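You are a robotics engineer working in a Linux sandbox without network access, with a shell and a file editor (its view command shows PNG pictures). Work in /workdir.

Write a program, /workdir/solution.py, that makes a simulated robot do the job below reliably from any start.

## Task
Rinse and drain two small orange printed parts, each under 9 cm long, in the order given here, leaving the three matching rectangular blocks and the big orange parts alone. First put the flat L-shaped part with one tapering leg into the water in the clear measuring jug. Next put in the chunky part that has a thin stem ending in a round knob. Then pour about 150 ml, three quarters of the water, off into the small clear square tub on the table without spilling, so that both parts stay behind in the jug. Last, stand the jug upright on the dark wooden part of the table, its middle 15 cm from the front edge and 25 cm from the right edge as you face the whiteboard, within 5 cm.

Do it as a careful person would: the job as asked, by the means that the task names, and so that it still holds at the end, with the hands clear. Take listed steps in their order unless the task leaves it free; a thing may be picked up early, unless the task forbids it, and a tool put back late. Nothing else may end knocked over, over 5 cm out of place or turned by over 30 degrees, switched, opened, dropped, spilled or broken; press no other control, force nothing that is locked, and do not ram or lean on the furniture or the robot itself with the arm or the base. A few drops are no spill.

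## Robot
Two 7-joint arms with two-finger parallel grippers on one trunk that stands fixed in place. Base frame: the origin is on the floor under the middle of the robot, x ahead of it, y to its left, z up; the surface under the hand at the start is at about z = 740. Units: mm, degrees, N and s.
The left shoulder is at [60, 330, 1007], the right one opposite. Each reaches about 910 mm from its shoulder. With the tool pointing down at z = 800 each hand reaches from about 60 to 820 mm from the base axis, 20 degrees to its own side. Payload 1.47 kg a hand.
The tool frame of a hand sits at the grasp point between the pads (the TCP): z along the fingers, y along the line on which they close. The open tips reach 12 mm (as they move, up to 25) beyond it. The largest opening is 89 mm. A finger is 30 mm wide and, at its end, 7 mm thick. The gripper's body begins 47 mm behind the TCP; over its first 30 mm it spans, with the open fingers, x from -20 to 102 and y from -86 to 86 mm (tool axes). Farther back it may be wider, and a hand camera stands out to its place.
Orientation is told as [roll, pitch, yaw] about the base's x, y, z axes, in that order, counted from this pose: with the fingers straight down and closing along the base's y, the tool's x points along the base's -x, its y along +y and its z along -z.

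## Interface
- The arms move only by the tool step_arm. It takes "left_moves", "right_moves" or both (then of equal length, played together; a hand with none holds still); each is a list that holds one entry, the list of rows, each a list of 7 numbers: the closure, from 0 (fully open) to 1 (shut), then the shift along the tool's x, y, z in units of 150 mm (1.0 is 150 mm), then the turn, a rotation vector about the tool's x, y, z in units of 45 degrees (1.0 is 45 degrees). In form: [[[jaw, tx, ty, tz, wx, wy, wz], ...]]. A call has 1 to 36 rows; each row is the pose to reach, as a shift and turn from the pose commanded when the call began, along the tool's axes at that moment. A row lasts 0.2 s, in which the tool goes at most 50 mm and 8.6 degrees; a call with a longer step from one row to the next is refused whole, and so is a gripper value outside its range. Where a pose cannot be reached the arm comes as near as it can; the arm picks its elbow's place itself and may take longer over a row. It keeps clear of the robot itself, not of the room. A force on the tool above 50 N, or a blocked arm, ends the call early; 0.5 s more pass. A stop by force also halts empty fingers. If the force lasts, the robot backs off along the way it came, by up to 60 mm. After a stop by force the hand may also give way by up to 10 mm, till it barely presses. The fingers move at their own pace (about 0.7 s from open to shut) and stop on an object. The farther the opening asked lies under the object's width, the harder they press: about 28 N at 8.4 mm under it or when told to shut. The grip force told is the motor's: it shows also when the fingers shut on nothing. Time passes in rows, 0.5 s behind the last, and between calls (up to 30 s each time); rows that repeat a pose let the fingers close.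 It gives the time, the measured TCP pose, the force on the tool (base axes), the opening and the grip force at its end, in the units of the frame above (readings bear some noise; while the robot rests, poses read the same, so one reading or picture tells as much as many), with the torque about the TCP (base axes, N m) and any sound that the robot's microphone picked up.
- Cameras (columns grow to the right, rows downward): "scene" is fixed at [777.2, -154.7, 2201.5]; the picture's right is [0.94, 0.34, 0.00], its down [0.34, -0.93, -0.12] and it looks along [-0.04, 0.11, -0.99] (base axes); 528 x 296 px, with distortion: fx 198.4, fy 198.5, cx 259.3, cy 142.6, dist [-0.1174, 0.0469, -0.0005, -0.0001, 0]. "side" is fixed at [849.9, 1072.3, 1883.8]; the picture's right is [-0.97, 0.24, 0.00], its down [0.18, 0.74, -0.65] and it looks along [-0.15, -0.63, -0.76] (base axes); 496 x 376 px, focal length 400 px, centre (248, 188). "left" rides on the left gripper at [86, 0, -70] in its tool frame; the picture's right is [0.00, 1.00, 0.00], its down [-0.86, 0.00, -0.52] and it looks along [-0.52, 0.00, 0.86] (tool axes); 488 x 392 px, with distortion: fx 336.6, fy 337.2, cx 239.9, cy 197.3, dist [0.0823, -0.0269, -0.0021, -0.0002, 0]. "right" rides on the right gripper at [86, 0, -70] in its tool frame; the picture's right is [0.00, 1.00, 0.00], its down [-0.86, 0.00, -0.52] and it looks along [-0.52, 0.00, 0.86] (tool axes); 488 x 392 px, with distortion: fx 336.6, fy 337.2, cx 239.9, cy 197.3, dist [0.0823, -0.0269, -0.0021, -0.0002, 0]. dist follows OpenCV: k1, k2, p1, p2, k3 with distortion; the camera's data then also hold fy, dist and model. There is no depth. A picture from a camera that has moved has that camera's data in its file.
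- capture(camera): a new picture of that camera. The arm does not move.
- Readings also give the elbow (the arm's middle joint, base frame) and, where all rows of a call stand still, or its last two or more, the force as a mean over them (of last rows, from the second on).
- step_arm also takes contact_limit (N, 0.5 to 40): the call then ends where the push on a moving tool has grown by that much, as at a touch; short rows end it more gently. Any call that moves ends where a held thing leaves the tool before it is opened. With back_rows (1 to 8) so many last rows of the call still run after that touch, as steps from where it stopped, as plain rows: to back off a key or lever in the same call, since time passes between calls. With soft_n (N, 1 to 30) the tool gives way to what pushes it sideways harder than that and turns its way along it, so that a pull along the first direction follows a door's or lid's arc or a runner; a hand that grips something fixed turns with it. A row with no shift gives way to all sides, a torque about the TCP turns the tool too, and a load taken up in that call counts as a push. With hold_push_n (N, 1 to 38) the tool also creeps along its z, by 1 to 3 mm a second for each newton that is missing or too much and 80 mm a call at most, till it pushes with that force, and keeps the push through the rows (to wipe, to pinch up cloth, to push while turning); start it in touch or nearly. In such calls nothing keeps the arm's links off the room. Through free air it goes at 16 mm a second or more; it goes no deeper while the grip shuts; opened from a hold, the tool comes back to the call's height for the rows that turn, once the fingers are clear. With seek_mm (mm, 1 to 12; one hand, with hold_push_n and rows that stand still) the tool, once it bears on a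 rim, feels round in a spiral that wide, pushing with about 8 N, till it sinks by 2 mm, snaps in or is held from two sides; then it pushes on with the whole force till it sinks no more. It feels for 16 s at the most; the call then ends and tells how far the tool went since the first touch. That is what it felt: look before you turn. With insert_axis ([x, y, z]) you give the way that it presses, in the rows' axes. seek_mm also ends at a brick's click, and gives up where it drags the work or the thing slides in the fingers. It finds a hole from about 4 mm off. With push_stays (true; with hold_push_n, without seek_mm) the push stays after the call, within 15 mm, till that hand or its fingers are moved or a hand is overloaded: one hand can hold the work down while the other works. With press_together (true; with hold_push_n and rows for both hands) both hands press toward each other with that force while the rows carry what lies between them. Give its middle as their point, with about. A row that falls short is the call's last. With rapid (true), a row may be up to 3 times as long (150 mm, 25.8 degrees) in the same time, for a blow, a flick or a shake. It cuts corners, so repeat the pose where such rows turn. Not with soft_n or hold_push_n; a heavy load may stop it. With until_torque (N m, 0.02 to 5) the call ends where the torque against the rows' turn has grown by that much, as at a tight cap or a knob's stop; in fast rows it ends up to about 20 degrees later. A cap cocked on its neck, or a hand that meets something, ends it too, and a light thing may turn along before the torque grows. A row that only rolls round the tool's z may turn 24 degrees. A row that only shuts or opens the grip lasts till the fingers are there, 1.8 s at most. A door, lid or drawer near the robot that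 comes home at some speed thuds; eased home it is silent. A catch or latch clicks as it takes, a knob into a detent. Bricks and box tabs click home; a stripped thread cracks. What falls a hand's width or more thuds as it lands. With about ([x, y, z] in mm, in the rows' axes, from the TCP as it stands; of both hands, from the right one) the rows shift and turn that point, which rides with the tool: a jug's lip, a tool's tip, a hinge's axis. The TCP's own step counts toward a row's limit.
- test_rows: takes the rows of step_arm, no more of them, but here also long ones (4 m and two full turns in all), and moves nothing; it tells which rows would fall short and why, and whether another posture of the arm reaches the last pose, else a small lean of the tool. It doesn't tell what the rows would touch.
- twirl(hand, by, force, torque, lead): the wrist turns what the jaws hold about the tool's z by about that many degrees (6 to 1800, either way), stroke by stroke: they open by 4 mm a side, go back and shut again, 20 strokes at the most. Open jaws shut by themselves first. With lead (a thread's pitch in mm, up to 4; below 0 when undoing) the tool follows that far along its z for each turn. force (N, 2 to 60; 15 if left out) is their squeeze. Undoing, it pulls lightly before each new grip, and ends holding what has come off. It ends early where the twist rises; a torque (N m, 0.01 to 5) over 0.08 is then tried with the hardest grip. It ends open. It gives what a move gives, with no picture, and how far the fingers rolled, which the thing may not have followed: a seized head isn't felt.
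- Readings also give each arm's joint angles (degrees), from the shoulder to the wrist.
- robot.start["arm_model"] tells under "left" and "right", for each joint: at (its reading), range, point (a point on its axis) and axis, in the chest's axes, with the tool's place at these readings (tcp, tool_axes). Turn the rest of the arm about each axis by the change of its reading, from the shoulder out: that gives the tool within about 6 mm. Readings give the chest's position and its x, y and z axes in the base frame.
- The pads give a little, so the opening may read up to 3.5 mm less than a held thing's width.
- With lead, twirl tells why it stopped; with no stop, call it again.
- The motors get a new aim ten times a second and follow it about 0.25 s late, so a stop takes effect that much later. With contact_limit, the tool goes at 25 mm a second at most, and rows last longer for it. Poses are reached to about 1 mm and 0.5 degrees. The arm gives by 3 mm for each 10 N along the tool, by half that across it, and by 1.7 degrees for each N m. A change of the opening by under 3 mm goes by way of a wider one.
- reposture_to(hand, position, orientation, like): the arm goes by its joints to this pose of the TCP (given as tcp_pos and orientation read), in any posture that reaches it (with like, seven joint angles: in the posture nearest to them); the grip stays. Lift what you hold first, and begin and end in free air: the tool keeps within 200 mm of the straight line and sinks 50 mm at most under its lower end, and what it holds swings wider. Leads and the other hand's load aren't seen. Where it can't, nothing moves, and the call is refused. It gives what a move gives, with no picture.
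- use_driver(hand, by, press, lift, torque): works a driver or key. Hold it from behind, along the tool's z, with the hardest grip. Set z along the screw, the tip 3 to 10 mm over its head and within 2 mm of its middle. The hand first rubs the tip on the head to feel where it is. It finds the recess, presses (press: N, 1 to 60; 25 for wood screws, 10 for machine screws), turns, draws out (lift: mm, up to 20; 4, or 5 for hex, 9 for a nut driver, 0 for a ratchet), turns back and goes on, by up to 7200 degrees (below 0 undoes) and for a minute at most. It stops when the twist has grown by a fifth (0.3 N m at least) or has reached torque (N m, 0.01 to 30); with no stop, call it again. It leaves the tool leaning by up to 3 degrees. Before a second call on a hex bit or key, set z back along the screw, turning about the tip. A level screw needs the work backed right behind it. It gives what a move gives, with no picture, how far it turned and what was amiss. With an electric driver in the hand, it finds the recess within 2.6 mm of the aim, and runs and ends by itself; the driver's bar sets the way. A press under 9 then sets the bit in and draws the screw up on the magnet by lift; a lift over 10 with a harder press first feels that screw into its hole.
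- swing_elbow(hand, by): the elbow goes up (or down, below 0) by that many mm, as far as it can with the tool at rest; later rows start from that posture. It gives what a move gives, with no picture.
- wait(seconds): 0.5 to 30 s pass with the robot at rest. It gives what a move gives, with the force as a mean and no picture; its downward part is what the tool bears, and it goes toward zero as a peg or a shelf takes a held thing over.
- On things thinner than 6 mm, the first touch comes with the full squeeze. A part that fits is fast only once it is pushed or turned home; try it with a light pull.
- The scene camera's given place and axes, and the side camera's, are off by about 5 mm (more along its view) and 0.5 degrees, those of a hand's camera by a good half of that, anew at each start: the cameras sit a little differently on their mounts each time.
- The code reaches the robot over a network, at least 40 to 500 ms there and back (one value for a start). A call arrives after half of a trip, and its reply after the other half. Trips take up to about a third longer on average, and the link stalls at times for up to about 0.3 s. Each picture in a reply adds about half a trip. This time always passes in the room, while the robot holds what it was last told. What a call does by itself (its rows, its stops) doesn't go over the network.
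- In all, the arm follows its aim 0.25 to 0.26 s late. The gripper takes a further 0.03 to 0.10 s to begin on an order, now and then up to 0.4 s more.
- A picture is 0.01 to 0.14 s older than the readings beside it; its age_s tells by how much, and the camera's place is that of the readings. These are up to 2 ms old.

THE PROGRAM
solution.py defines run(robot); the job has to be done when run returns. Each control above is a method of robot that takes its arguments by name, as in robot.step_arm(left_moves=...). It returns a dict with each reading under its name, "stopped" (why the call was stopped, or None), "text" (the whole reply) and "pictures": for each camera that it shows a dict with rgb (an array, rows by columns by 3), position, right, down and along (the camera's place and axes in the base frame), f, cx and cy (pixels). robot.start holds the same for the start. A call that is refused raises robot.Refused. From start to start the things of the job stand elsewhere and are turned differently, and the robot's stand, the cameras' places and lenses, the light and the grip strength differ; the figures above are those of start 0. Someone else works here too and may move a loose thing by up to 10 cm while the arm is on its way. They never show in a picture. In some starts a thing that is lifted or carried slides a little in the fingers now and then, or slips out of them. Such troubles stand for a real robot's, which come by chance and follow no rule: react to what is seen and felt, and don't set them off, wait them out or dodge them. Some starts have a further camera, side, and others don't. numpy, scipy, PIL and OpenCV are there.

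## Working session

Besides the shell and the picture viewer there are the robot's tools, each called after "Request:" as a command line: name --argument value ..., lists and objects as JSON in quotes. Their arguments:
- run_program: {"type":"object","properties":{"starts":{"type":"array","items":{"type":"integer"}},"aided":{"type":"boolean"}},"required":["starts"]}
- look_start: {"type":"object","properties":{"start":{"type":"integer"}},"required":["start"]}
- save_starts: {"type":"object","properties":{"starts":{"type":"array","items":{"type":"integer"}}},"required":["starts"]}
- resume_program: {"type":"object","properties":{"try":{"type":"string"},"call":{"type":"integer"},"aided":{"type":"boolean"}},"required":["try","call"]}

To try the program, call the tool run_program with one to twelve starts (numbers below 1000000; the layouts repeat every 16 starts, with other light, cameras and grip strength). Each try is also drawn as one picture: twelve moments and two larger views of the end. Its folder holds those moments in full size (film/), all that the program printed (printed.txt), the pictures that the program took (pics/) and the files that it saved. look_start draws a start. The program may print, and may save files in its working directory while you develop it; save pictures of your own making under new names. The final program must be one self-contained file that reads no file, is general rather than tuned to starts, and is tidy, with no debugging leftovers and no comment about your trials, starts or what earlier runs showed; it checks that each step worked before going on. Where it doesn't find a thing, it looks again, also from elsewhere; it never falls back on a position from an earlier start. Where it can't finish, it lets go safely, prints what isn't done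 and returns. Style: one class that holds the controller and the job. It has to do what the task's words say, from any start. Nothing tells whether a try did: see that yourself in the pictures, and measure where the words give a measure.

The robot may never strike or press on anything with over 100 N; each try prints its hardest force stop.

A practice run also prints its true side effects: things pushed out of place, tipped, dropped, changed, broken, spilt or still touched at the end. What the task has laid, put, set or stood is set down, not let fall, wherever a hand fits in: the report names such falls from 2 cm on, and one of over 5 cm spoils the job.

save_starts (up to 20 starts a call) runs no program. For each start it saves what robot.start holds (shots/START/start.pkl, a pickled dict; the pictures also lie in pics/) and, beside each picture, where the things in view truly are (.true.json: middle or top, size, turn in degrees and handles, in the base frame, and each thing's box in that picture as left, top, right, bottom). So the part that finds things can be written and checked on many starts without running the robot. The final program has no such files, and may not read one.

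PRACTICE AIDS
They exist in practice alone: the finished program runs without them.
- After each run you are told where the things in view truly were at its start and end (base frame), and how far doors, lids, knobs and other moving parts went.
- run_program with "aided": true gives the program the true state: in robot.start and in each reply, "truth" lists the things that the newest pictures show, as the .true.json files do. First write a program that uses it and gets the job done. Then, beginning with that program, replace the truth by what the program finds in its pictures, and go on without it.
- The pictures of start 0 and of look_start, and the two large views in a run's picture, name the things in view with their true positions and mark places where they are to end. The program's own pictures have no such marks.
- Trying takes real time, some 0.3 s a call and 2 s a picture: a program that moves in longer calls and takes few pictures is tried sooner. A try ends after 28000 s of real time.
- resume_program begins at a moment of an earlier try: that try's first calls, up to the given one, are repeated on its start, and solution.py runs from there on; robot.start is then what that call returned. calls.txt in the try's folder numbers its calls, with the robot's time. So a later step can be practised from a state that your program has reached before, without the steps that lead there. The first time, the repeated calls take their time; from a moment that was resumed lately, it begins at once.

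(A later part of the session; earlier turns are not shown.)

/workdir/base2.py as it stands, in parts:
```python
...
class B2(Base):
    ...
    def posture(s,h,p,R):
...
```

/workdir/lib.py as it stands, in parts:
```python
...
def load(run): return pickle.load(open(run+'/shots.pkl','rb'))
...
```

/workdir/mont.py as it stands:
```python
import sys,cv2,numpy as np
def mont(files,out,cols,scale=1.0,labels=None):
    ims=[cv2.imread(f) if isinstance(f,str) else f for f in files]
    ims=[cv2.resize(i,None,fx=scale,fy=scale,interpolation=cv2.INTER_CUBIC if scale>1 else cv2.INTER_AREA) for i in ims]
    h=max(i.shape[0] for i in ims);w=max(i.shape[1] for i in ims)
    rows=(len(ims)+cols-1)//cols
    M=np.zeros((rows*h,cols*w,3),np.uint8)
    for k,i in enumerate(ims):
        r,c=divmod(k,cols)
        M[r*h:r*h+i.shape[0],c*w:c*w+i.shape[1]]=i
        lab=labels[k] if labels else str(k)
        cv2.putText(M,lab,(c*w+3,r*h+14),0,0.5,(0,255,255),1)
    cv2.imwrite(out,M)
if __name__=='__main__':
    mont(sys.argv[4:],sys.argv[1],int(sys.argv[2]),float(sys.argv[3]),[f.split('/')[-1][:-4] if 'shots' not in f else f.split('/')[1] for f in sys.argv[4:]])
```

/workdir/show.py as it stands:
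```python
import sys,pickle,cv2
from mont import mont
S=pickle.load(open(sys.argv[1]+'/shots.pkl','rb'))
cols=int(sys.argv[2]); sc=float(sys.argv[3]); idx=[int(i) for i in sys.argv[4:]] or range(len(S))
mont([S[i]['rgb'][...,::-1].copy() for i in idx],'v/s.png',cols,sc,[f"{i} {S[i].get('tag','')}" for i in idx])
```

View /workdir/runs/006_start0/film.png

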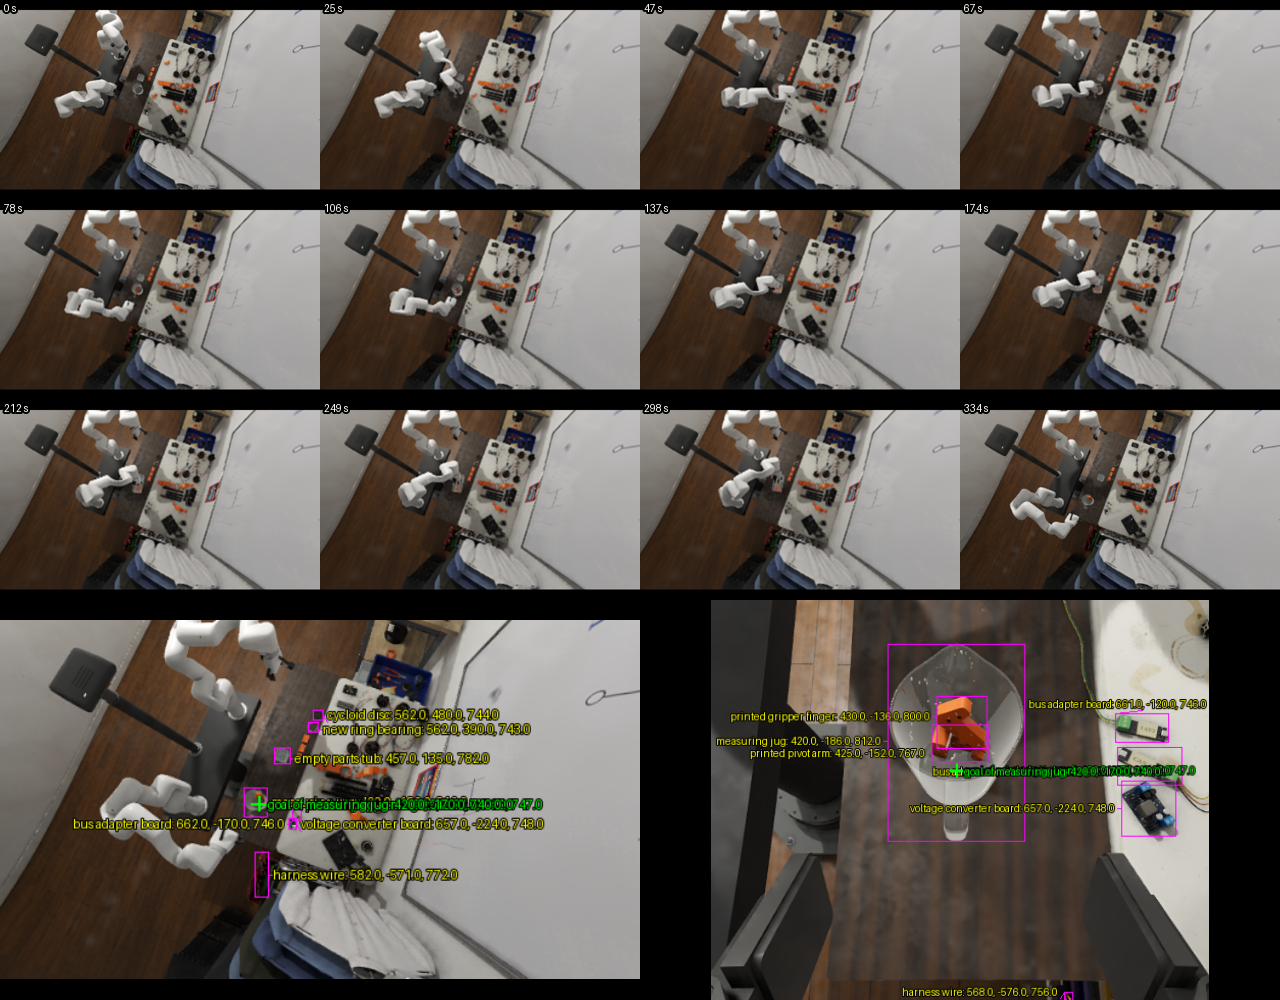

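```bash
cd /workdir; mkdir -p src; cat > src/a_head.py <<'E'
"""Rinse two printed parts in a measuring jug, pour most of the water off and stand the jug aside.

Lengths are in mm, angles in degrees and forces in N. A pose is a 4 x 4 matrix in the base frame.
"""
import itertools

import cv2
import numpy as np
from scipy.ndimage import map_coordinates
from scipy.optimize import minimize
from scipy.spatial import ConvexHull
from scipy.spatial.transform import Rotation

HANDS = ("left", "right")
TABLE_Z = 740.0
TRAVEL_Z = 1010.0                       # the tool crosses the table at this height or above
UP = np.array([0.0, 0.0, 1.0])

# The hand, in its tool frame.
ZERO_ORIENTATION = np.diag([-1.0, 1.0, -1.0])
CAMERA_PLACE = np.array([86.0, 0.0, -70.0])
CAMERA_AXES = np.array([[0.0, 1.0, 0.0], [-0.855, 0.0, -0.518], [-0.518, 0.0, 0.855]])
FULL_OPENING = 89.0
FINGER_TIP = 25.0
FINGER_HALF_WIDTH = 15.0

# The jug, from the middle of its foot, with x toward the spout.
JUG_HEIGHT = 143.0
JUG_RIM_RADIUS = 58.5
JUG_FOOT_RADIUS = 50.0
JUG_LIP = np.array([70.0, 0.0, JUG_HEIGHT])
HANDLE_GRIP = np.array([-99.0, 0.0, 116.0])
HANDLE_WIDTH = 21.5
TUB_HEIGHT = 85.0
TUB_TOP_Z = TABLE_Z + TUB_HEIGHT


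def unit(vector):
    vector = np.asarray(vector, float)
    return vector / np.linalg.norm(vector)


def turn(axis, degrees):
    """The pose that only turns, about "x", "y" or "z"."""
    pose = np.eye(4)
    pose[:3, :3] = Rotation.from_euler(axis, degrees, degrees=True).as_matrix()
    return pose


def shift(vector):
    """The pose that only shifts."""
    pose = np.eye(4)
    pose[:len(vector), 3] = vector
    return pose


def standing(x, y, yaw):
    """The pose of a thing that stands on the table."""
    return shift([x, y, TABLE_Z]) @ turn("z", yaw)


def apply(pose, points):
    return np.asarray(points, float) @ pose[:3, :3].T + pose[:3, 3]


def heading(vector):
    return float(np.degrees(np.arctan2(vector[1], vector[0])))


def wrap(degrees):
    return (degrees + 180.0) % 360.0 - 180.0


def gap(a, b):
    """The distance and the angle between two poses."""
    angle = Rotation.from_matrix(a[:3, :3].T @ b[:3, :3]).magnitude()
    return float(np.linalg.norm(a[:3, 3] - b[:3, 3])), float(np.degrees(angle))


def blend(a, b, share):
    """The pose that share of the straight way from a to b."""
    twist = Rotation.from_matrix(a[:3, :3].T @ b[:3, :3]).as_rotvec()
    pose = shift(a[:3, 3] + share * (b[:3, 3] - a[:3, 3]))
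    pose[:3, :3] = a[:3, :3] @ Rotation.from_rotvec(share * twist).as_matrix()
    return pose


def tool_pose(place, azimuth, lean=0.0):
    """Fingers down, then leaned toward the azimuth, with the hand camera on that side."""
    return shift(place) @ turn("z", azimuth) @ turn("y", -lean) @ turn("x", 180)


def viewing_pose(eye, target, azimuth):
    """The tool pose whose camera looks from eye at target, the picture's top toward the azimuth."""
    along = unit(np.subtract(target, eye))
    right = unit(np.cross(along, turn("z", azimuth)[:3, 0]))
    pose = np.eye(4)
    pose[:3, :3] = np.column_stack([right, np.cross(along, right), along]) @ CAMERA_AXES
    pose[:3, :3] = Rotation.from_matrix(pose[:3, :3]).as_matrix()
    pose[:3, 3] = eye - pose[:3, :3] @ CAMERA_PLACE
    return pose


def lip_pose(lip, azimuth, tilt):
    """The jug's pose with its lip at a place, tipped toward the azimuth."""
    return shift(lip) @ turn("z", azimuth) @ turn("y", tilt) @ shift(-JUG_LIP)


def pouring_pose(tub, azimuth, tilt):
    """The tipped jug with its lip over the tub, as low as its wall allows."""
    height = np.interp(tilt, [0, 20, 35, 45, 55, 62, 75], [170, 140, 88, 60, 42, 33, 28])
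    lip = tub[:3, 3] + UP * (TUB_HEIGHT + height) - 8.0 * turn("z", azimuth)[:3, 0]
    return lip_pose(lip, azimuth, tilt)


E
cat > src/c_motion.py <<'E'
class JugRinser:
    """The controller of both arms and the job that it does."""

    def __init__(self, robot):
        self.robot = robot
        self.readings = robot.start
        self.models = robot.start["arm_model"]
        self.chest = np.array(robot.start["chest position"], float)
        self.closure = {hand: 0.0 for hand in HANDS}
        self.jug = self.tub = self.goal = None

    # ------------------------------------------------------------------ readings

    def pose(self, hand):
        pose = shift(self.readings[hand + "_tcp_pos"])
        angles = self.readings[hand + "_orientation"]
        pose[:3, :3] = Rotation.from_euler("xyz", angles, degrees=True).as_matrix() @ ZERO_ORIENTATION
        return pose

    def joints(self, hand):
        return np.array(self.readings[hand + "_joint angles"], float)

    def opening(self, hand):
        return self.readings[hand + "_gripper_width"]

    def weigh(self, hand, seconds):
        """The mean downward force on the tool."""
        self.readings = self.robot.wait(seconds=seconds)
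        return -self.readings[hand + "_mean force"][2]

    def outward(self, hand, place):
        """The azimuth from the arm's shoulder to a place."""
        return heading(place[:2] - (self.chest + self.models[hand]["point"][0])[:2])

    # ------------------------------------------------------------------ kinematics

    def forward(self, hand, joints):
        """Tool places, tool axes, joint places and joint axes for rows of joint angles."""
        model, count = self.models[hand], len(joints)
        rotation, offset = np.tile(np.eye(3), (count, 1, 1)), np.tile(self.chest, (count, 1))
        places, axes = np.empty((count, 7, 3)), np.empty((count, 7, 3))
        for j in range(7):
            axis, point = unit(model["axis"][j]), np.array(model["point"][j])
            places[:, j], axes[:, j] = rotation @ point + offset, rotation @ axis
            cross = np.cross(np.eye(3), axis)
            angle = np.radians(joints[:, j] - model["at"][j])[:, None, None]
            rotation = rotation @ (np.eye(3) + np.sin(angle) * cross + (1 - np.cos(angle)) * (cross @ cross))
            offset = places[:, j] - rotation @ point
        return rotation @ model["tcp"] + offset, rotation @ np.transpose(model["tool_axes"]), places, axes

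    def solve(self, hand, poses, joints, rounds, centring=0.0):
        """Brings each row of joint angles to its pose. Gives the angles and their strain."""
        low, high = np.transpose(self.models[hand]["range"])
        for left in range(rounds, -1, -1):
            tcp, tool, places, axes = self.forward(hand, joints)
            twist = Rotation.from_matrix(poses[..., :3, :3] @ tool.transpose(0, 2, 1)).as_rotvec()
            error = np.hstack([(poses[..., :3, 3] - tcp) / 250, twist])
            if left == 0:
                break
            jacobian = np.concatenate([np.cross(axes, tcp[:, None] - places) / 250, axes], 2)
            inverse = jacobian @ np.linalg.inv(jacobian.transpose(0, 2, 1) @ jacobian + 2e-3 * np.eye(6))
            pull = -centring * (left > 5) * ((2 * joints - low - high) / (high - low)) ** 3
            step = pull + np.einsum("nij,nj->ni", inverse, error - np.einsum("nij,ni->nj", jacobian, pull))
            step /= np.maximum(1, np.abs(step).max(1, keepdims=True) / 0.35)
            joints = np.clip(joints + np.degrees(step), low, high)
        missed = np.linalg.norm(error, axis=1) > 0.012
        return joints, self.strain(hand, joints, places) + 10.0 * missed

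    def strain(self, hand, joints, places):
        """How near postures are to a limit or a collision: 0 is at ease, 1 is too near."""
        low, high = np.transpose(self.models[hand]["range"])
        elbow, wrist, flange = places[:, 3], places[:, 5], places[:, 6]
        links = np.stack([elbow, (elbow + wrist) / 2, wrist, flange], 1)
        others = self.forward(self.other(hand), self.joints(self.other(hand))[None])[2][0]
        terms = [(35 - np.minimum(joints - low, high - joints).min(1)) / 27,
                 (62 - joints[:, 3]) / 27, (joints[:, 3] - 138) / 24,
                 (35 - joints[:, 5]) / 75, (np.abs(joints[:, 2]) - 25) / 70,
                 (1100 - elbow[:, 2]) / 150, (TABLE_Z + 150 - wrist[:, 2]) / 55,
                 (200 - np.linalg.norm(links[..., :2], axis=2).min(1)) / 70,
                 (200 - np.linalg.norm(links[:, :, None] - others[:2], axis=3).min((1, 2))) / 50]
        for thing, radius, height in ((self.tub, 55, TUB_HEIGHT), (self.jug, 70, JUG_HEIGHT)):
            if thing is not None:
                aside = np.linalg.norm(links[..., :2] - thing[:2, 3], axis=2) - radius
                above = links[..., 2] - TABLE_Z - height
                terms.append((95 - np.hypot(np.maximum(aside, 0), np.maximum(above, 0)).min(1)) / 30)
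        terms = np.maximum(terms, 0)
        return np.linalg.norm(terms, ord=4, axis=0)

    def postures(self, hand, poses, tries=8):
        """Several postures for each pose, from spread guesses. Gives angles and strains by pose."""
        sense = np.sign(self.models[hand]["axis"][0][2])
        seeds = np.array([[0, 15, 0, 100, roll, 60, spin] for roll, spin in
                          ((0, 0), (0, 120), (0, -120), (60, -110), (-60, 110), (60, 60), (-60, -60), (0, 0))], float)
        seeds[-1] = self.joints(hand)
        joints = np.tile(seeds, (len(poses), 1, 1))
        for rows, pose in zip(joints, poses):
            rows[:-1, 0] = sense * self.outward(hand, pose[:3, 3] - 200 * pose[:3, 2])
        joints, strain = self.solve(hand, np.repeat(poses, len(seeds), 0), joints.reshape(-1, 7), 30, centring=0.2)
        return joints.reshape(len(poses), -1, 7), strain.reshape(len(poses), -1)

    def track(self, hand, joints, paths):
        """Follows one path of poses from each posture. Gives the last angles and the worst strain."""
        worst = np.zeros(len(joints))
        for poses in np.swapaxes(paths, 0, 1):
            joints, strain = self.solve(hand, poses, joints, 5)
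            worst = np.maximum(worst, strain)
        return joints, worst

    @staticmethod
    def other(hand):
        return HANDS[hand == "left"]

E
cat > t4.py <<'E'
import pickle,json,time
exec(open('src/a_head.py').read()+open('src/c_motion.py').read())
np.set_printoptions(precision=1,suppress=True,linewidth=170)
class R: start=pickle.load(open('shots/0/start.pkl','rb'))
c=JugRinser(R)
tub=standing(457,135,0)
def old(t,paz,lean):
    lip=np.array([457,135,0])-8*turn('z',paz)[:3,0]; lip[2]=np.interp(t,[0,30,45,55,72],[990,945,895,868,852])
    return shift(lip)@turn('z',paz)@turn('y',t)@tool_pose([-166,0,-32],0,lean)
q=np.array([[23.1,4.9,6.5,107.6,15.3,63.7,-77.2]])
print(c.track('right',q,np.array([[old(t,100,45) for t in np.linspace(30,72,10)]])), [46.0, 33.2, 8.6, 66.7, -24.1, 99.4, -45.9])
q=np.array([[-15.,6.2,8.9,131.5,67.6,75.,-136.]])
g=tool_pose([482,-107,848],90,65)
path=[g,shift([0,0,110])@g]+[blend(shift([0,0,110])@g,old(0,49.5,65),s) for s in np.linspace(0,1,8)]+[old(t,49.5,65) for t in np.linspace(0,30,8)]
for k in (2,10,14,18): print(c.track('right',q,np.array([path[:k]])))
print([119.8, -16.5, -55.2, 122.0, 144.4, -36.8, -145.0])
E
python3 t4.py
```

```text
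(array([[ 45.7,  33.1,   9. ,  66.7, -24.3,  99.5, -45.9]]), array([0.])) [46.0, 33.2, 8.6, 66.7, -24.1, 99.4, -45.9]
(array([[ -10.7,    3.4,   14.2,  131.9,   73.4,   69.6, -131.5]]), array([0.2]))
(array([[   6.9,  -33. ,   49.5,  155.9,  155.7,   21.1, -134. ]]), array([0.9]))
(array([[  34.7,  -22.7,   26.7,  148.3,  124.9,   -2.1, -110.8]]), array([0.9]))
(array([[ 119.2,  -15.4,  -55.7,  121.4,  146.8,  -36.3, -147.3]]), array([1.]))
[119.8, -16.5, -55.2, 122.0, 144.4, -36.8, -145.0]
```

```bash
cd /workdir; python3 - <<'E'
s=open('src/a_head.py').read()
s=s.replace("[0, 20, 35, 45, 55, 62, 75], [170, 140, 88, 60, 42, 33, 28]","[20, 35, 45, 55, 62, 75], [155, 90, 60, 42, 33, 28]")
s=s.replace("TUB_HEIGHT = 85.0\n","CARRY_TILT = 20.0                       # carried a little tipped, the jug twists the grip far less\nMOST_TILT = 81.0\nTUB_HEIGHT = 85.0\n")
s+='''def lifting_path(jug):
    """Jug poses: tipped about the front of its foot, then raised above the tub's height."""
    toe = np.array([JUG_FOOT_RADIUS, 0.0, 0.0])
    tipped = [shift(UP * tilt / 8) @ jug @ shift(toe) @ turn("y", tilt) @ shift(-toe)
              for tilt in np.linspace(0, CARRY_TILT, 4)]
    return tipped + [shift(UP * rise) @ tipped[-1] for rise in (55, 110)]


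def carrying_path(start, end, swing, steps=8):
    """Jug poses from start to end, turning by swing about the vertical."""
    unturned = shift(end[:3, 3]) @ turn("z", -swing) @ shift(-end[:3, 3]) @ end
    path = []
    for share in np.linspace(0, 1, steps + 1):
        pose = blend(start, unturned, share)
        pose[:3, :3] = turn("z", share * swing)[:3, :3] @ pose[:3, :3]
        path.append(pose)
    return path


'''
open('src/a_head.py','w').write(s)
E
cat > src/f_pourplan.py <<'E'
    # ------------------------------------------------------------------ planning the pour

    def plan_pour(self):
        """Ways to hold the jug and pour, the easiest first, each good for the whole path."""
        plans = []
        yaw, lift = heading(self.jug[:3, 0]), lifting_path(self.jug)
        swings = np.arange(-200, 201, 20)
        carries = np.array([self.path_to_pour(lift[-1], swing) for swing in swings])
        for hand, lean in itertools.product(HANDS, (70, 63, 77)):
            grip = tool_pose(HANDLE_GRIP, 0, lean)
            approach = self.handle_approach(self.jug @ grip)
            joints, strains = (a[0] for a in self.postures(hand, approach[:1]))
            order = np.argsort(strains)
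            distinct = [i for n, i in enumerate(order) if strains[i] < 1
                        and all(np.abs(joints[i] - joints[k]).max() > 25 for k in order[:n])]
            for start in joints[distinct]:
                lifted, strain = self.track(hand, start[None], np.array([approach + [p @ grip for p in lift]]))
                poured, worst = self.track(hand, np.repeat(lifted, len(swings), 0), carries @ grip)
                worst = np.maximum(worst, strain)
                costs = worst + np.abs(swings) / 900 + abs(lean - 70) / 60
                for i in np.argsort(costs)[:3]:
                    if worst[i] < 1:
                        back = self.track(hand, poured[i][None], (carries[i, :-8:-1] @ grip)[None])[0][0]
                        rest = self.plan_standing(hand, grip, carries[i, -7], back)
                        plans.append(dict(hand=hand, grip=grip, joints=start, azimuth=yaw + swings[i],
                                          swing=swings[i], cost=costs[i] + max(0, rest[0] - worst[i]),
                                          lean=lean,worst=worst[i],rest=rest[0],rs=rest[1]))
        return sorted(plans, key=lambda plan: plan["cost"])

    def path_to_pour(self, start, swing):
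        azimuth = heading(start[:3, 0]) + swing
        tipping = [pouring_pose(self.tub, azimuth, tilt) for tilt in np.linspace(CARRY_TILT, MOST_TILT, 7)]
        return carrying_path(start, tipping[0], swing)[:-1] + tipping

    @staticmethod
    def handle_approach(grasp):
        """Tool poses from travel height to the handle."""
        behind = grasp @ shift([0, 0, -55])
        return [shift(UP * (TRAVEL_Z - behind[2, 3])) @ behind, behind, grasp]

    def plan_standing(self, hand, grip, start, joints):
        """The easiest turn on the way from start to the goal. Gives its cost, the turn and the path."""
        swings = np.arange(-160, 161, 20)
        paths, costs = [], np.abs(swings) / 900
        for i, swing in enumerate(swings):
            end = standing(*self.goal, heading(start[:3, 0]) + swing) @ shift([7, 0, 0])
            paths.append(carrying_path(start, shift(UP * 112) @ end, swing) + [end])
            handle = apply(end, HANDLE_GRIP)
            costs[i] += np.linalg.norm(handle[:2] - self.tub[:2, 3]) < 85
        tools = np.array([list(np.array(path) @ grip) + self.handle_approach(path[-1] @ grip)[1::-1] for path in paths])
        kept, self.jug = self.jug, None
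        costs += self.track(hand, np.tile(joints, (len(swings), 1)), tools)[1]
        self.jug = kept
        best = np.argmin(costs)
        return costs[best], swings[best], paths[best]

E
cat > t4.py <<'E'
import pickle,json,time,sys
exec(open('src/a_head.py').read()+open('src/c_motion.py').read()+open('src/f_pourplan.py').read())
np.set_printoptions(precision=0,suppress=True,linewidth=170)
def setup(s):
    class R: start=pickle.load(open(f'shots/{s}/start.pkl','rb'))
    c=JugRinser(R); T={t['name']:t for t in json.load(open(f'shots/{s}/pics/000_scene.true.json'))['things']}
    j=T['measuring jug']; c.jug=standing(*j['centre'][:2],j['yaw']+180)@shift([15,0,0]); t=T['empty parts tub']; c.tub=standing(*t['centre'][:2],t['yaw'])
    w=T['work table']['top']; c.goal=np.array([w[0]-343,w[1]-360])
    c.readings['left_joint angles']=[-30,0,0,110,0,70,0]; c.readings['right_joint angles']=[-30,0,0,110,0,70,0]
    return c
def show(tag,c):
    t=time.time(); P=c.plan_pour()
    print(tag,len(P),'%.1fs'%(time.time()-t),*([P[0]['hand'],P[0]['lean'],P[0]['joints'],'az',round(wrap(P[0]['azimuth'])),'swing',P[0]['swing'],P[0]['rs'],'worst %.2f rest %.2f'%(P[0]['worst'],P[0]['rest'])] if P else []))
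if __name__=='__main__':
  for s in range(16): show(s,setup(s))
  for s in(3,6):
    for yaw in range(0,360,30):
        c=setup(s); c.jug=standing(*c.jug[:2,3],yaw); show(f's{s} yaw{yaw}',c)
E
python3 t4.py
```

```text
0 9 4.8s right 70 [  -0.    0.   -7.  130.   70.   83. -130.] az 110 swing 20 20 worst 0.35 rest 0.49
1 3 2.7s right 77 [ -13.   -5.    2.  140.   73.   89. -136.] az 90 swing 0 60 worst 0.64 rest 0.35
2 9 4.6s right 70 [ -19.    5.   -3.  123.   61.   94. -133.] az 90 swing 0 40 worst 0.37 rest 0.51
3 8 4.6s right 70 [ -25.   13.    6.  113.   62.   92. -130.] az 90 swing 0 20 worst 0.29 rest 0.26
4 5 5.8s right 70 [ 72.  12.   3. 114. -57. 100. 135.] az -45 swing 0 -40 worst 0.96 rest 0.96
5 3 2.4s right 77 [ -22.    9.   -2.  123.   65.   98. -136.] az 90 swing 0 40 worst 0.50 rest 0.41
6 9 4.7s right 77 [ -49.   11.   11.  120.   52.  107. -140.] az 110 swing 20 0 worst 0.53 rest 0.50
7 9 4.5s right 70 [  -0.    0.   -7.  129.   70.   83. -130.] az 110 swing 20 20 worst 0.35 rest 0.50
8 2 3.4s right 63 [ 75.  13.  -0. 108. -47. 103. 135.] az 28 swing 80 -80 worst 0.93 rest 1.12
9 3 2.7s right 77 [ -11.    6.   -5.  127.   69.   94. -135.] az 90 swing 0 40 worst 0.51 rest 0.47
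10 9 5.2s right 70 [ -19.    5.   -3.  123.   61.   94. -133.] az 90 swing 0 40 worst 0.37 rest 0.49
11 9 4.8s right 70 [  -0.    0.   -7.  129.   70.   83. -130.] az 110 swing 20 20 worst 0.35 rest 0.47
12 9 4.9s right 63 [   2.  -11.  -15.  137.   59.   82. -127.] az 90 swing 0 0 worst 0.34 rest 0.63
13 9 4.8s left 70 [  -9.   14.    8.  112.   58.   96. -132.] az -113 swing 0 -20 worst 0.23 rest 0.02
14 9 4.9s left 70 [  -0.   23.   16.  101.   61.   87. -124.] az -98 swing 20 -20 worst 0.00 rest 0.02
15 9 4.8s right 70 [ -17.   11.    4.  117.   66.   87. -129.] az 90 swing 0 20 worst 0.19 rest 0.34
s3 yaw0 9 4.9s left 63 [ 66.   4.   6. 123. -77.  61. 119.] az 20 swing 20 -60 worst 0.49 rest 0.49
s3 yaw30 3 2.3s left 63 [ 81.  39.  -6.  72. -56.  92. 115.] az 30 swing 0 -60 worst 0.91 rest 0.56
s3 yaw60 8 4.5s right 70 [ -13.  -23.   -2.  153.   82.   66. -126.] az 60 swing 0 60 worst 0.71 rest 0.53
s3 yaw90 8 4.3s right 70 [ -25.   13.    6.  113.   62.   92. -130.] az 90 swing 0 20 worst 0.29 rest 0.26
s3 yaw120 8 4.1s right 70 [ -29.   56.   36.   55.   32.  112. -114.] az 120 swing 0 0 worst 0.35 rest 0.21
s3 yaw150 0 0.5s
s3 yaw180 0 0.5s
s3 yaw210 0 0.5s
s3 yaw240 9 3.6s left 70 [  -5.   51.   25.   61.   47.   95. -111.] az -120 swing 0 0 worst 0.03 rest 0.00
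s3 yaw270 6 2.9s left 63 [   7.    8.    6.  118.   73.   65. -119.] az -90 swing 0 0 worst 0.00 rest 0.00
s3 yaw300 16 9.1s left 70 [  45.  -16.  -13.  144.  121.   28. -138.] az -80 swing -20 -20 worst 0.74 rest 0.29
s3 yaw330 12 6.8s right 70 [ 59.   2.  11. 128. -68.  85. 130.] az 30 swing 60 -100 worst 0.36 rest 0.68
s6 yaw0 0 0.5s
s6 yaw30 0 0.6s
s6 yaw60 0 1.7s
s6 yaw90 9 3.9s right 77 [ -49.   11.   11.  120.   52.  107. -140.] az 110 swing 20 0 worst 0.53 rest 0.50
s6 yaw120 9 4.1s right 70 [ -40.   37.   24.   80.   34.  117. -132.] az 120 swing 0 0 worst 0.28 rest 0.50
s6 yaw150 0 0.3s
s6 yaw180 0 0.3s
s6 yaw210 0 0.3s
s6 yaw240 9 3.7s left 70 [   3.   33.   24.   89.   58.   80. -117.] az -120 swing 0 0 worst 0.00 rest 0.00
s6 yaw270 8 5.0s left 63 [  34.   -2.   -2.  130.   84.   50. -118.] az -130 swing -40 20 worst 0.10 rest 0.11
s6 yaw300 1 3.9s right 63 [ 66.   8.   2. 115. -46. 103. 137.] az 20 swing 80 -80 worst 0.99 rest 1.11
s6 yaw330 7 5.9s left 63 [ 55.  -9.  15. 137. -94.  34. 119.] az -150 swing -120 20 worst 0.57 rest 0.53
```

```bash
cd /workdir; sed -i 's/HANDLE_GRIP = np.array(\[-99.0, 0.0, 116.0\])/HANDLE_GRIP = np.array([-70.0, 0.0, 133.0])/' src/a_head.py; sed -i 's/(70, 63, 77)/(0,)/; s/tool_pose(HANDLE_GRIP, 0, lean)/tool_pose(HANDLE_GRIP, 180, lean)/; s/ + abs(lean - 70) \/ 60//; s/np.arange(-200, 201, 20)/np.arange(-260, 261, 20)/' src/f_pourplan.py; python3 t4.py
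```

```text
0 9 4.5s left 0 [ 39.  23.   7.  80.  -3.  77. -44.] az 70 swing -20 -20 worst 0.00 rest 0.03
1 3 2.5s left 0 [ 42.  15.   7.  91.  -2.  74. -41.] az 90 swing 0 -20 worst 0.49 rest 0.02
2 9 4.5s right 0 [ 22.  -6.  -3. 116.  -0.  70. 110.] az -30 swing 240 -100 worst 0.09 rest 0.11
3 2 1.3s right 0 [ 26.   4.  -9. 106.   1.  71. 107.] az 150 swing 60 0 worst 0.63 rest 0.60
4 3 1.7s right 0 [  31.   -7.    3.  118.    0.   69. -101.] az -45 swing 0 -80 worst 0.00 rest 0.09
5 3 2.1s left 0 [ 51.  45.  -0.  45.   0.  90. -40.] az 90 swing 0 -120 worst 0.63 rest 0.36
6 3 1.2s right 0 [  3. -20.   4. 130.   1.  70.  96.] az 110 swing 20 60 worst 0.27 rest 0.34
7 9 3.3s left 0 [ 39.  23.   7.  80.  -3.  77. -44.] az 50 swing -40 0 worst 0.00 rest 0.00
8 6 2.0s right 0 [ 37. -12.   1. 123.   0.  69. -90.] az -72 swing -20 -80 worst 0.00 rest 0.35
9 3 1.6s left 0 [ 43.  32.   7.  67.  -4.  82. -41.] az 90 swing 0 -100 worst 0.05 rest 0.11
10 9 3.0s right 0 [ 22.  -6.  -3. 116.  -0.  70. 110.] az -30 swing 240 -100 worst 0.18 rest 0.11
11 8 3.2s left 0 [ 39.  23.   7.  80.  -3.  77. -44.] az 90 swing 0 -40 worst 0.04 rest 0.04
12 9 4.0s left 0 [ 46.  23.   7.  79.  -3.  78. -37.] az 70 swing -20 -40 worst 0.01 rest 0.06
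13 12 4.6s right 0 [ 41.  12.   4.  95.  -1.  73. -21.] az -33 swing 80 -100 worst 0.07 rest 0.11
14 8 3.3s left 0 [ 57.  17. -13.  89.   4.  75. 105.] az -98 swing 20 0 worst 0.18 rest 0.12
15 9 3.1s right 0 [ 34.   7. -12. 101.   2.  72. 112.] az 170 swing 80 0 worst 0.07 rest 0.00
s3 yaw0 2 1.1s right 0 [  34.   -4.   -5.  114.   -0.   70. -151.] az -40 swing -40 0 worst 0.81 rest 0.33
s3 yaw30 3 1.3s left 0 [ 37.  34.  19.  65. -11.  83. -95.] az 30 swing 0 -60 worst 0.91 rest 1.07
s3 yaw60 7 3.7s right 0 [ 15.  -2.   5. 112.   0.  70. 140.] az 140 swing 80 0 worst 0.51 rest 0.40
s3 yaw90 2 1.1s right 0 [ 26.   4.  -9. 106.   1.  71. 107.] az 150 swing 60 0 worst 0.63 rest 0.60
s3 yaw120 3 1.2s right 0 [25. 11. -8. 97.  2. 73. 76.] az -40 swing 200 0 worst 0.31 rest 0.31
s3 yaw150 2 1.3s right 0 [24. 17. -6. 88.  2. 75. 48.] az -50 swing 160 0 worst 0.53 rest 0.53
s3 yaw180 3 1.4s right 0 [24. 22. -2. 81.  1. 77. 22.] az -40 swing 140 0 worst 0.31 rest 0.31
s3 yaw210 5 2.5s right 0 [25. 23.  1. 79. -0. 77. -4.] az -50 swing 100 0 worst 0.53 rest 0.53
s3 yaw240 6 2.9s right 0 [ 26.  21.   4.  83.  -1.  76. -30.] az -40 swing 80 0 worst 0.31 rest 0.31
s3 yaw270 2 2.0s right 0 [ 25.  15.   7.  91.  -2.  74. -57.] az -50 swing 40 0 worst 0.53 rest 0.53
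s3 yaw300 3 2.5s right 0 [ 24.   8.  10. 100.  -1.  72. -86.] az -40 swing 20 0 worst 0.31 rest 0.31
s3 yaw330 1 1.4s right 0 [  23.    1.    9.  108.   -0.   70. -118.] az -50 swing -20 0 worst 0.53 rest 0.53
s6 yaw0 0 1.0s
s6 yaw30 3 2.3s left 0 [ 62.  41.  -0.  51.   0.  88. -88.] az 50 swing 20 -20 worst 0.69 rest 11.61
s6 yaw60 3 1.5s right 0 [ -7. -27.  14. 135.   7.  72. 124.] az 120 swing 60 20 worst 0.53 rest 0.38
s6 yaw90 3 1.7s right 0 [  3. -20.   4. 130.   1.  70.  96.] az 110 swing 20 60 worst 0.27 rest 0.34
s6 yaw120 3 1.7s right 0 [ 10. -13.  -1. 123.  -0.  69.  69.] az 120 swing 0 40 worst 0.12 rest 0.33
s6 yaw150 3 1.6s right 0 [ 14.  -7.  -3. 117.  -0.  69.  41.] az 130 swing -20 40 worst 0.41 rest 0.32
s6 yaw180 3 1.2s right 0 [ 17.  -4.  -2. 114.  -0.  70.  15.] az -180 swing 0 0 worst 0.62 rest 0.28
s6 yaw210 9 4.9s right 0 [ 18.  -3.   1. 114.   0.  70. -10.] az -150 swing 0 -20 worst 0.64 rest 0.32
s6 yaw240 3 2.5s right 0 [ 21.  -6.   3. 116.   0.  70. -36.] az -80 swing 40 -100 worst 0.46 rest 0.39
s6 yaw270 3 2.6s right 0 [ 25. -11.   2. 122.   0.  69. -63.] az -90 swing 0 -80 worst 0.23 rest 0.38
s6 yaw300 6 4.0s right 0 [ 31. -18.  -2. 128.  -1.  70. -91.] az -80 swing -20 -100 worst 0.21 rest 0.39
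s6 yaw330 3 3.0s right 0 [  40.  -26.  -11.  134.   -5.   71. -119.] az -30 swing 0 -140 worst 0.49 rest 0.45
```

```bash
cd /workdir; cat > src/d_moves.py <<'E'
    # ------------------------------------------------------------------ moving

    def rows(self, hand, poses):
        """The rows of step_arm that lead through poses."""
        back = np.linalg.inv(self.pose(hand))
        steps = [back @ pose for pose in poses]
        return [[self.closure[hand], *(step[:3, 3] / 150).tolist(),
                 *(Rotation.from_matrix(step[:3, :3]).as_rotvec(degrees=True) / 45).tolist()] for step in steps]

    def step(self, hand, poses, **options):
        """One call of step_arm. Gives why it was stopped, or None."""
        self.readings = self.robot.step_arm(**{hand + "_moves": [self.rows(hand, poses)]}, **options)
        return self.readings["stopped"]

    def move(self, hand, path, speed=220.0, spin=38.0, **options):
        """Goes through the poses of path, easing in and out. Gives why it was stopped, or None."""
        path = [self.pose(hand), *path]
        gaps = np.array([gap(a, b) for a, b in zip(path, path[1:])])
        times = np.r_[0, np.cumsum((gaps / [speed, spin]).max(1) + 1e-6)]
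        calls = int(max(times[-1] / 6.4, gaps[:, 1].sum() / 170)) + 1
        count = int(np.ceil(times[-1] / calls / 0.2)) + 3
        pace = np.minimum(4, np.minimum(np.arange(1, count + 1), np.arange(count, 0, -1)))
        for call in range(calls):
            moments = (call + np.cumsum(pace) / pace.sum()) * times[-1] / calls
            places = np.minimum(np.interp(moments, times, np.arange(len(path))), len(path) - 1 - 1e-9)
            poses = [blend(path[int(at)], path[int(at) + 1], at % 1) for at in places]
            stopped = self.step(hand, poses, **options)
            distance, angle = gap(self.pose(hand), poses[-1])
            if stopped or distance > 12 or angle > 4:
                return stopped or "the arm fell short"
        return None

    def set_opening(self, hand, width):
        self.closure[hand] = float(np.clip(1 - width / FULL_OPENING, 0, 1))
        self.step(hand, [self.pose(hand)])
        return self.opening(hand)

    def rise(self, hand):
        pose = self.pose(hand)
        if pose[2, 3] < TRAVEL_Z - 15:
            self.move(hand, [shift(UP * (TRAVEL_Z - pose[2, 3])) @ pose])

    def travel(self, hand, pose, joints=None):
        """Crosses the table to a pose, at travel height and into an easy posture. Tells whether it got there."""
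        high = shift(UP * max(0.0, TRAVEL_Z - pose[2, 3])) @ pose
        self.rise(hand)
        if joints is None:
            options, strains = (a[0] for a in self.postures(hand, [pose]))
            joints = options[np.argmin(strains + np.abs(options - self.joints(hand)).max(1) / 1000)]
        line = [blend(self.pose(hand), high, share) for share in np.linspace(0, 1, 9)[1:]]
        if self.solve(hand, high, joints[None], 8)[1][0] > 5:
            return False
        end, strain = self.track(hand, self.joints(hand)[None], np.array([line + [pose]]))
        if strain[0] > 0.9 or np.abs(end[0] - joints).max() > 20:
            angles = Rotation.from_matrix(high[:3, :3] @ ZERO_ORIENTATION).as_euler("xyz", degrees=True)
            like = self.solve(hand, high, joints[None], 8)[0][0]
            try:
                self.readings = self.robot.reposture_to(hand=hand, position=high[:3, 3].tolist(),
                                                        orientation=angles.tolist(), like=like.tolist())
            except self.robot.Refused:
                if strain[0] > 5:
                    return False
        path = [p for p in (high, pose) if max(gap(self.pose(hand), p)) > 2]
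        return not path or self.move(hand, path) is None

E
cat > src/b_cam.py <<'E'
def project(picture, points):
    """Pixels of points in the base frame."""
    axes = np.array([picture["right"], picture["down"], picture["along"]])
    local = (np.asarray(points, float) - picture["position"]) @ axes.T
    depth = np.maximum(local[..., 2], 1e-3)
    x, y = np.clip(local[..., 0] / depth, -1.5, 1.5), np.clip(local[..., 1] / depth, -1.2, 1.2)
    k1, k2, p1, p2, k3 = picture.get("dist", np.zeros(5))
    r = x * x + y * y
    radial = 1 + r * (k1 + r * (k2 + r * k3))
    u = x * radial + 2 * p1 * x * y + p2 * (r + 2 * x * x)
    v = y * radial + p1 * (r + 2 * y * y) + 2 * p2 * x * y
    return np.stack([u * picture["f"] + picture["cx"], v * picture.get("fy", picture["f"]) + picture["cy"]], -1)


def on_level(picture, pixel, height):
    """The point at a height that a pixel shows."""
    lens = np.array([[picture["f"], 0, picture["cx"]], [0, picture.get("fy", picture["f"]), picture["cy"]], [0, 0, 1]])
    x, y = cv2.undistortPoints(np.array([[pixel]], float), lens, np.array(picture.get("dist", np.zeros(5))))[0, 0]
    ray = x * np.array(picture["right"]) + y * np.array(picture["down"]) + picture["along"]
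    return picture["position"] + ray * (height - picture["position"][2]) / ray[2]


E
cat > src/z_dev.py <<'E'

import pickle, time as _time
np.set_printoptions(precision=1, suppress=True, linewidth=170)
class Dev(JugRinser):
    def __init__(s, robot):
        super().__init__(robot); s.shots=[]; s.known={}; s.note(robot.start)
    def note(s, rep):
        for t in rep.get('truth') or []: s.known[t['name']]=t
    def T(s, name):
        s.note(s.readings); return next(t for n,t in s.known.items() if name in n)
    def true_jug(s):
        j=s.T('jug'); return standing(*j['centre'][:2], j['yaw']+180)@shift([15,0,0])
    def true_tub(s):
        t=s.T('tub'); return standing(*t['centre'][:2], t['yaw'])
    def record(s, cam, rep, tag):
        s.note(rep); pic=dict(rep['pictures'][cam])
        pic.update(tag=tag, cam=cam, truth=rep.get('truth'), readings={k:v for k,v in s.readings.items() if k not in('pictures','truth','text','arm_model')})
        s.shots.append(pic); s.dump(); return pic
    def snap(s, cam, tag=''):
        return s.record(cam, s.robot.capture(camera=cam), tag)
    def dump(s): pickle.dump(s.shots, open('shots.pkl','wb'))
E
cat > ex6.py <<'E'
def run(robot):
    b=Dev(robot); h='right'; b.snap('scene'); first=True
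    b.travel('left',viewing_pose(np.array([480,330,1150.]),np.array([480,-60,820.]),-60))
    for lean,gx,gz in((0,-70,133),(0,-80,133),(15,-74,133),(15,-83,133),(15,-75,126),(25,-77,133),(25,-86,133),(25,-78,126)):
        J=b.true_jug(); G=J@tool_pose([gx,0,gz],180,-lean)
        if first: b.travel(h,G@shift([0,0,-70])); first=False; b.snap(h,'pre')
        b.set_opening(h,70); b.move(h,[G@shift([0,0,-30]),G],speed=60,spin=20)
        if lean==15 and gx==-74: b.snap(h,'open')
        w=b.set_opening(h,0); f0=b.readings[h+'_force']; d=(np.linalg.inv(J)@b.true_jug())[:2,3]
        b.move(h,[shift(UP*30)@G],speed=30); W=b.weigh(h,1); t=b.T('jug')
        if gz==133 and gx>-79: b.snap(h,f'lifted {lean}')
        b.move(h,[G],speed=30); ms=[]
        for a in(3,6):
            b.move(h,[J@tool_pose([gx,0,gz],180,a-lean)],spin=8); ms.append(round(float(np.array(b.readings[h+'_moment'])@J[:3,1]),2))
        b.set_opening(h,60); b.move(h,[G@shift([0,0,-30])])
        print(lean,gx,gz,'w',w,f0,'pushed',d,'tilt',t['tilt'],t['foot_top_z'],'reverse',ms,b.readings['time'])
E
cat src/a_head.py src/b_cam.py src/c_motion.py src/d_moves.py src/z_dev.py ex6.py > solution.py
```

```text
(no output)
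```

Request:
resume_program --try "005_start0" --call 34 --aided true

```text
start 0: the program ran to its end; ended at 232 s after 89 calls; force stops 0; side effects: none; picture: runs/008_start0/film.png
truly, at the start (base frame, mm): printed gripper finger middle [684.0, 448.0, 747.0], turned -92.0 degrees; measuring jug middle [482.0, -25.0, 812.0], turned -90.0 degrees; printed pivot arm middle [679.0, 2.0, 753.0], turned -21.0 degrees; empty parts tub middle [457.0, 135.0, 782.0], turned -2.0 degrees; work table top [763.0, 190.0, 740.0], turned -90.0 degrees
truly, at the end (base frame, mm): printed gripper finger middle [479.0, 6.0, 771.0], turned -146.0 degrees; measuring jug middle [476.0, -30.0, 812.0], turned -90.0 degrees; printed pivot arm middle [487.0, -26.0, 777.0], turned -49.0 degrees; empty parts tub middle [457.0, 135.0, 782.0], turned -2.0 degrees; work table top [763.0, 190.0, 740.0], turned -90.0 degrees; signal wire middle [594.0, -16.0, 741.0]; signal wire middle [596.0, -14.0, 741.0]; bus adapter board middle [661.0, -120.0, 746.0], turned 164.0 degrees; bus adapter board middle [662.0, -170.0, 746.0], turned -29.0 degrees; voltage converter board middle [657.0, -224.0, 748.0], turned 118.0 degrees; printed mount block middle [550.0, 170.0, 748.0], turned -87.0 degrees; printed mount block middle [550.0, 300.0, 748.0], turned -86.0 degrees; printed mount block middle [550.0, 235.0, 748.0], turned -95.0 degrees; new ring bearing middle [562.0, 390.0, 743.0], turned -90.0 degrees; cycloid disc middle [562.0, 480.0, 744.0], turned -90.0 degrees; long printed link middle [776.0, 178.0, 759.0], turned -175.0 degrees
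truly, parts that move: block one brass insert slides from 0 (shut) to 4 (open) mm: 0 at the start, 0 to 0 on the way, 0 at the end; block two brass insert slides from 0 (shut) to 4 (open) mm: 0 at the start, 0 to 0 on the way, 0 at the end; block three brass insert slides from 0 (shut) to 4 (open) mm: 0 at the start, 0 to 0 on the way, 0 at the end
0 -70 133 w 21.6 [0.3, -0.6, 0.6] pushed [ 3.  -0.1] tilt 1 [766.0, 914.0] reverse [-0.34, -0.82] 101.3
0 -80 133 w 21.7 [0.5, 0.1, 1.0] pushed [0. 0.] tilt 11 [740.0, 915.0] reverse [-0.22, -0.26] 119.1
15 -74 133 w 21.5 [1.4, -0.6, 1.6] pushed [2. 1.] tilt 1 [768.0, 915.0] reverse [-0.42, -0.35] 138.5
15 -83 133 w 21.7 [-0.7, 0.5, -0.1] pushed [0. 0.] tilt 3 [762.0, 915.0] reverse [-0.19, -0.18] 157.2
15 -75 126 w 21.2 [0.2, -1.3, 0.1] pushed [0. 0.] tilt 1 [770.0, 917.0] reverse [-0.38, -0.37] 175.7
25 -77 133 w 21.7 [-0.8, -2.5, 2.9] pushed [3. 0.] tilt 0 [768.0, 913.0] reverse [-0.4, -0.37] 194.6
25 -86 133 w 21.6 [-1.2, -1.6, 0.2] pushed [-0.  1.] tilt 0 [769.0, 916.0] reverse [-0.3, -0.3] 213.5
25 -78 126 w 21.7 [0.7, -1.4, -0.1] pushed [2. 0.] tilt 0 [771.0, 917.0] reverse [-0.38, -0.37] 231.8
```

```bash
cd /workdir; python3 show.py runs/008_start0 3 1 1 2 3 4 5
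```

```text
(no output)
```

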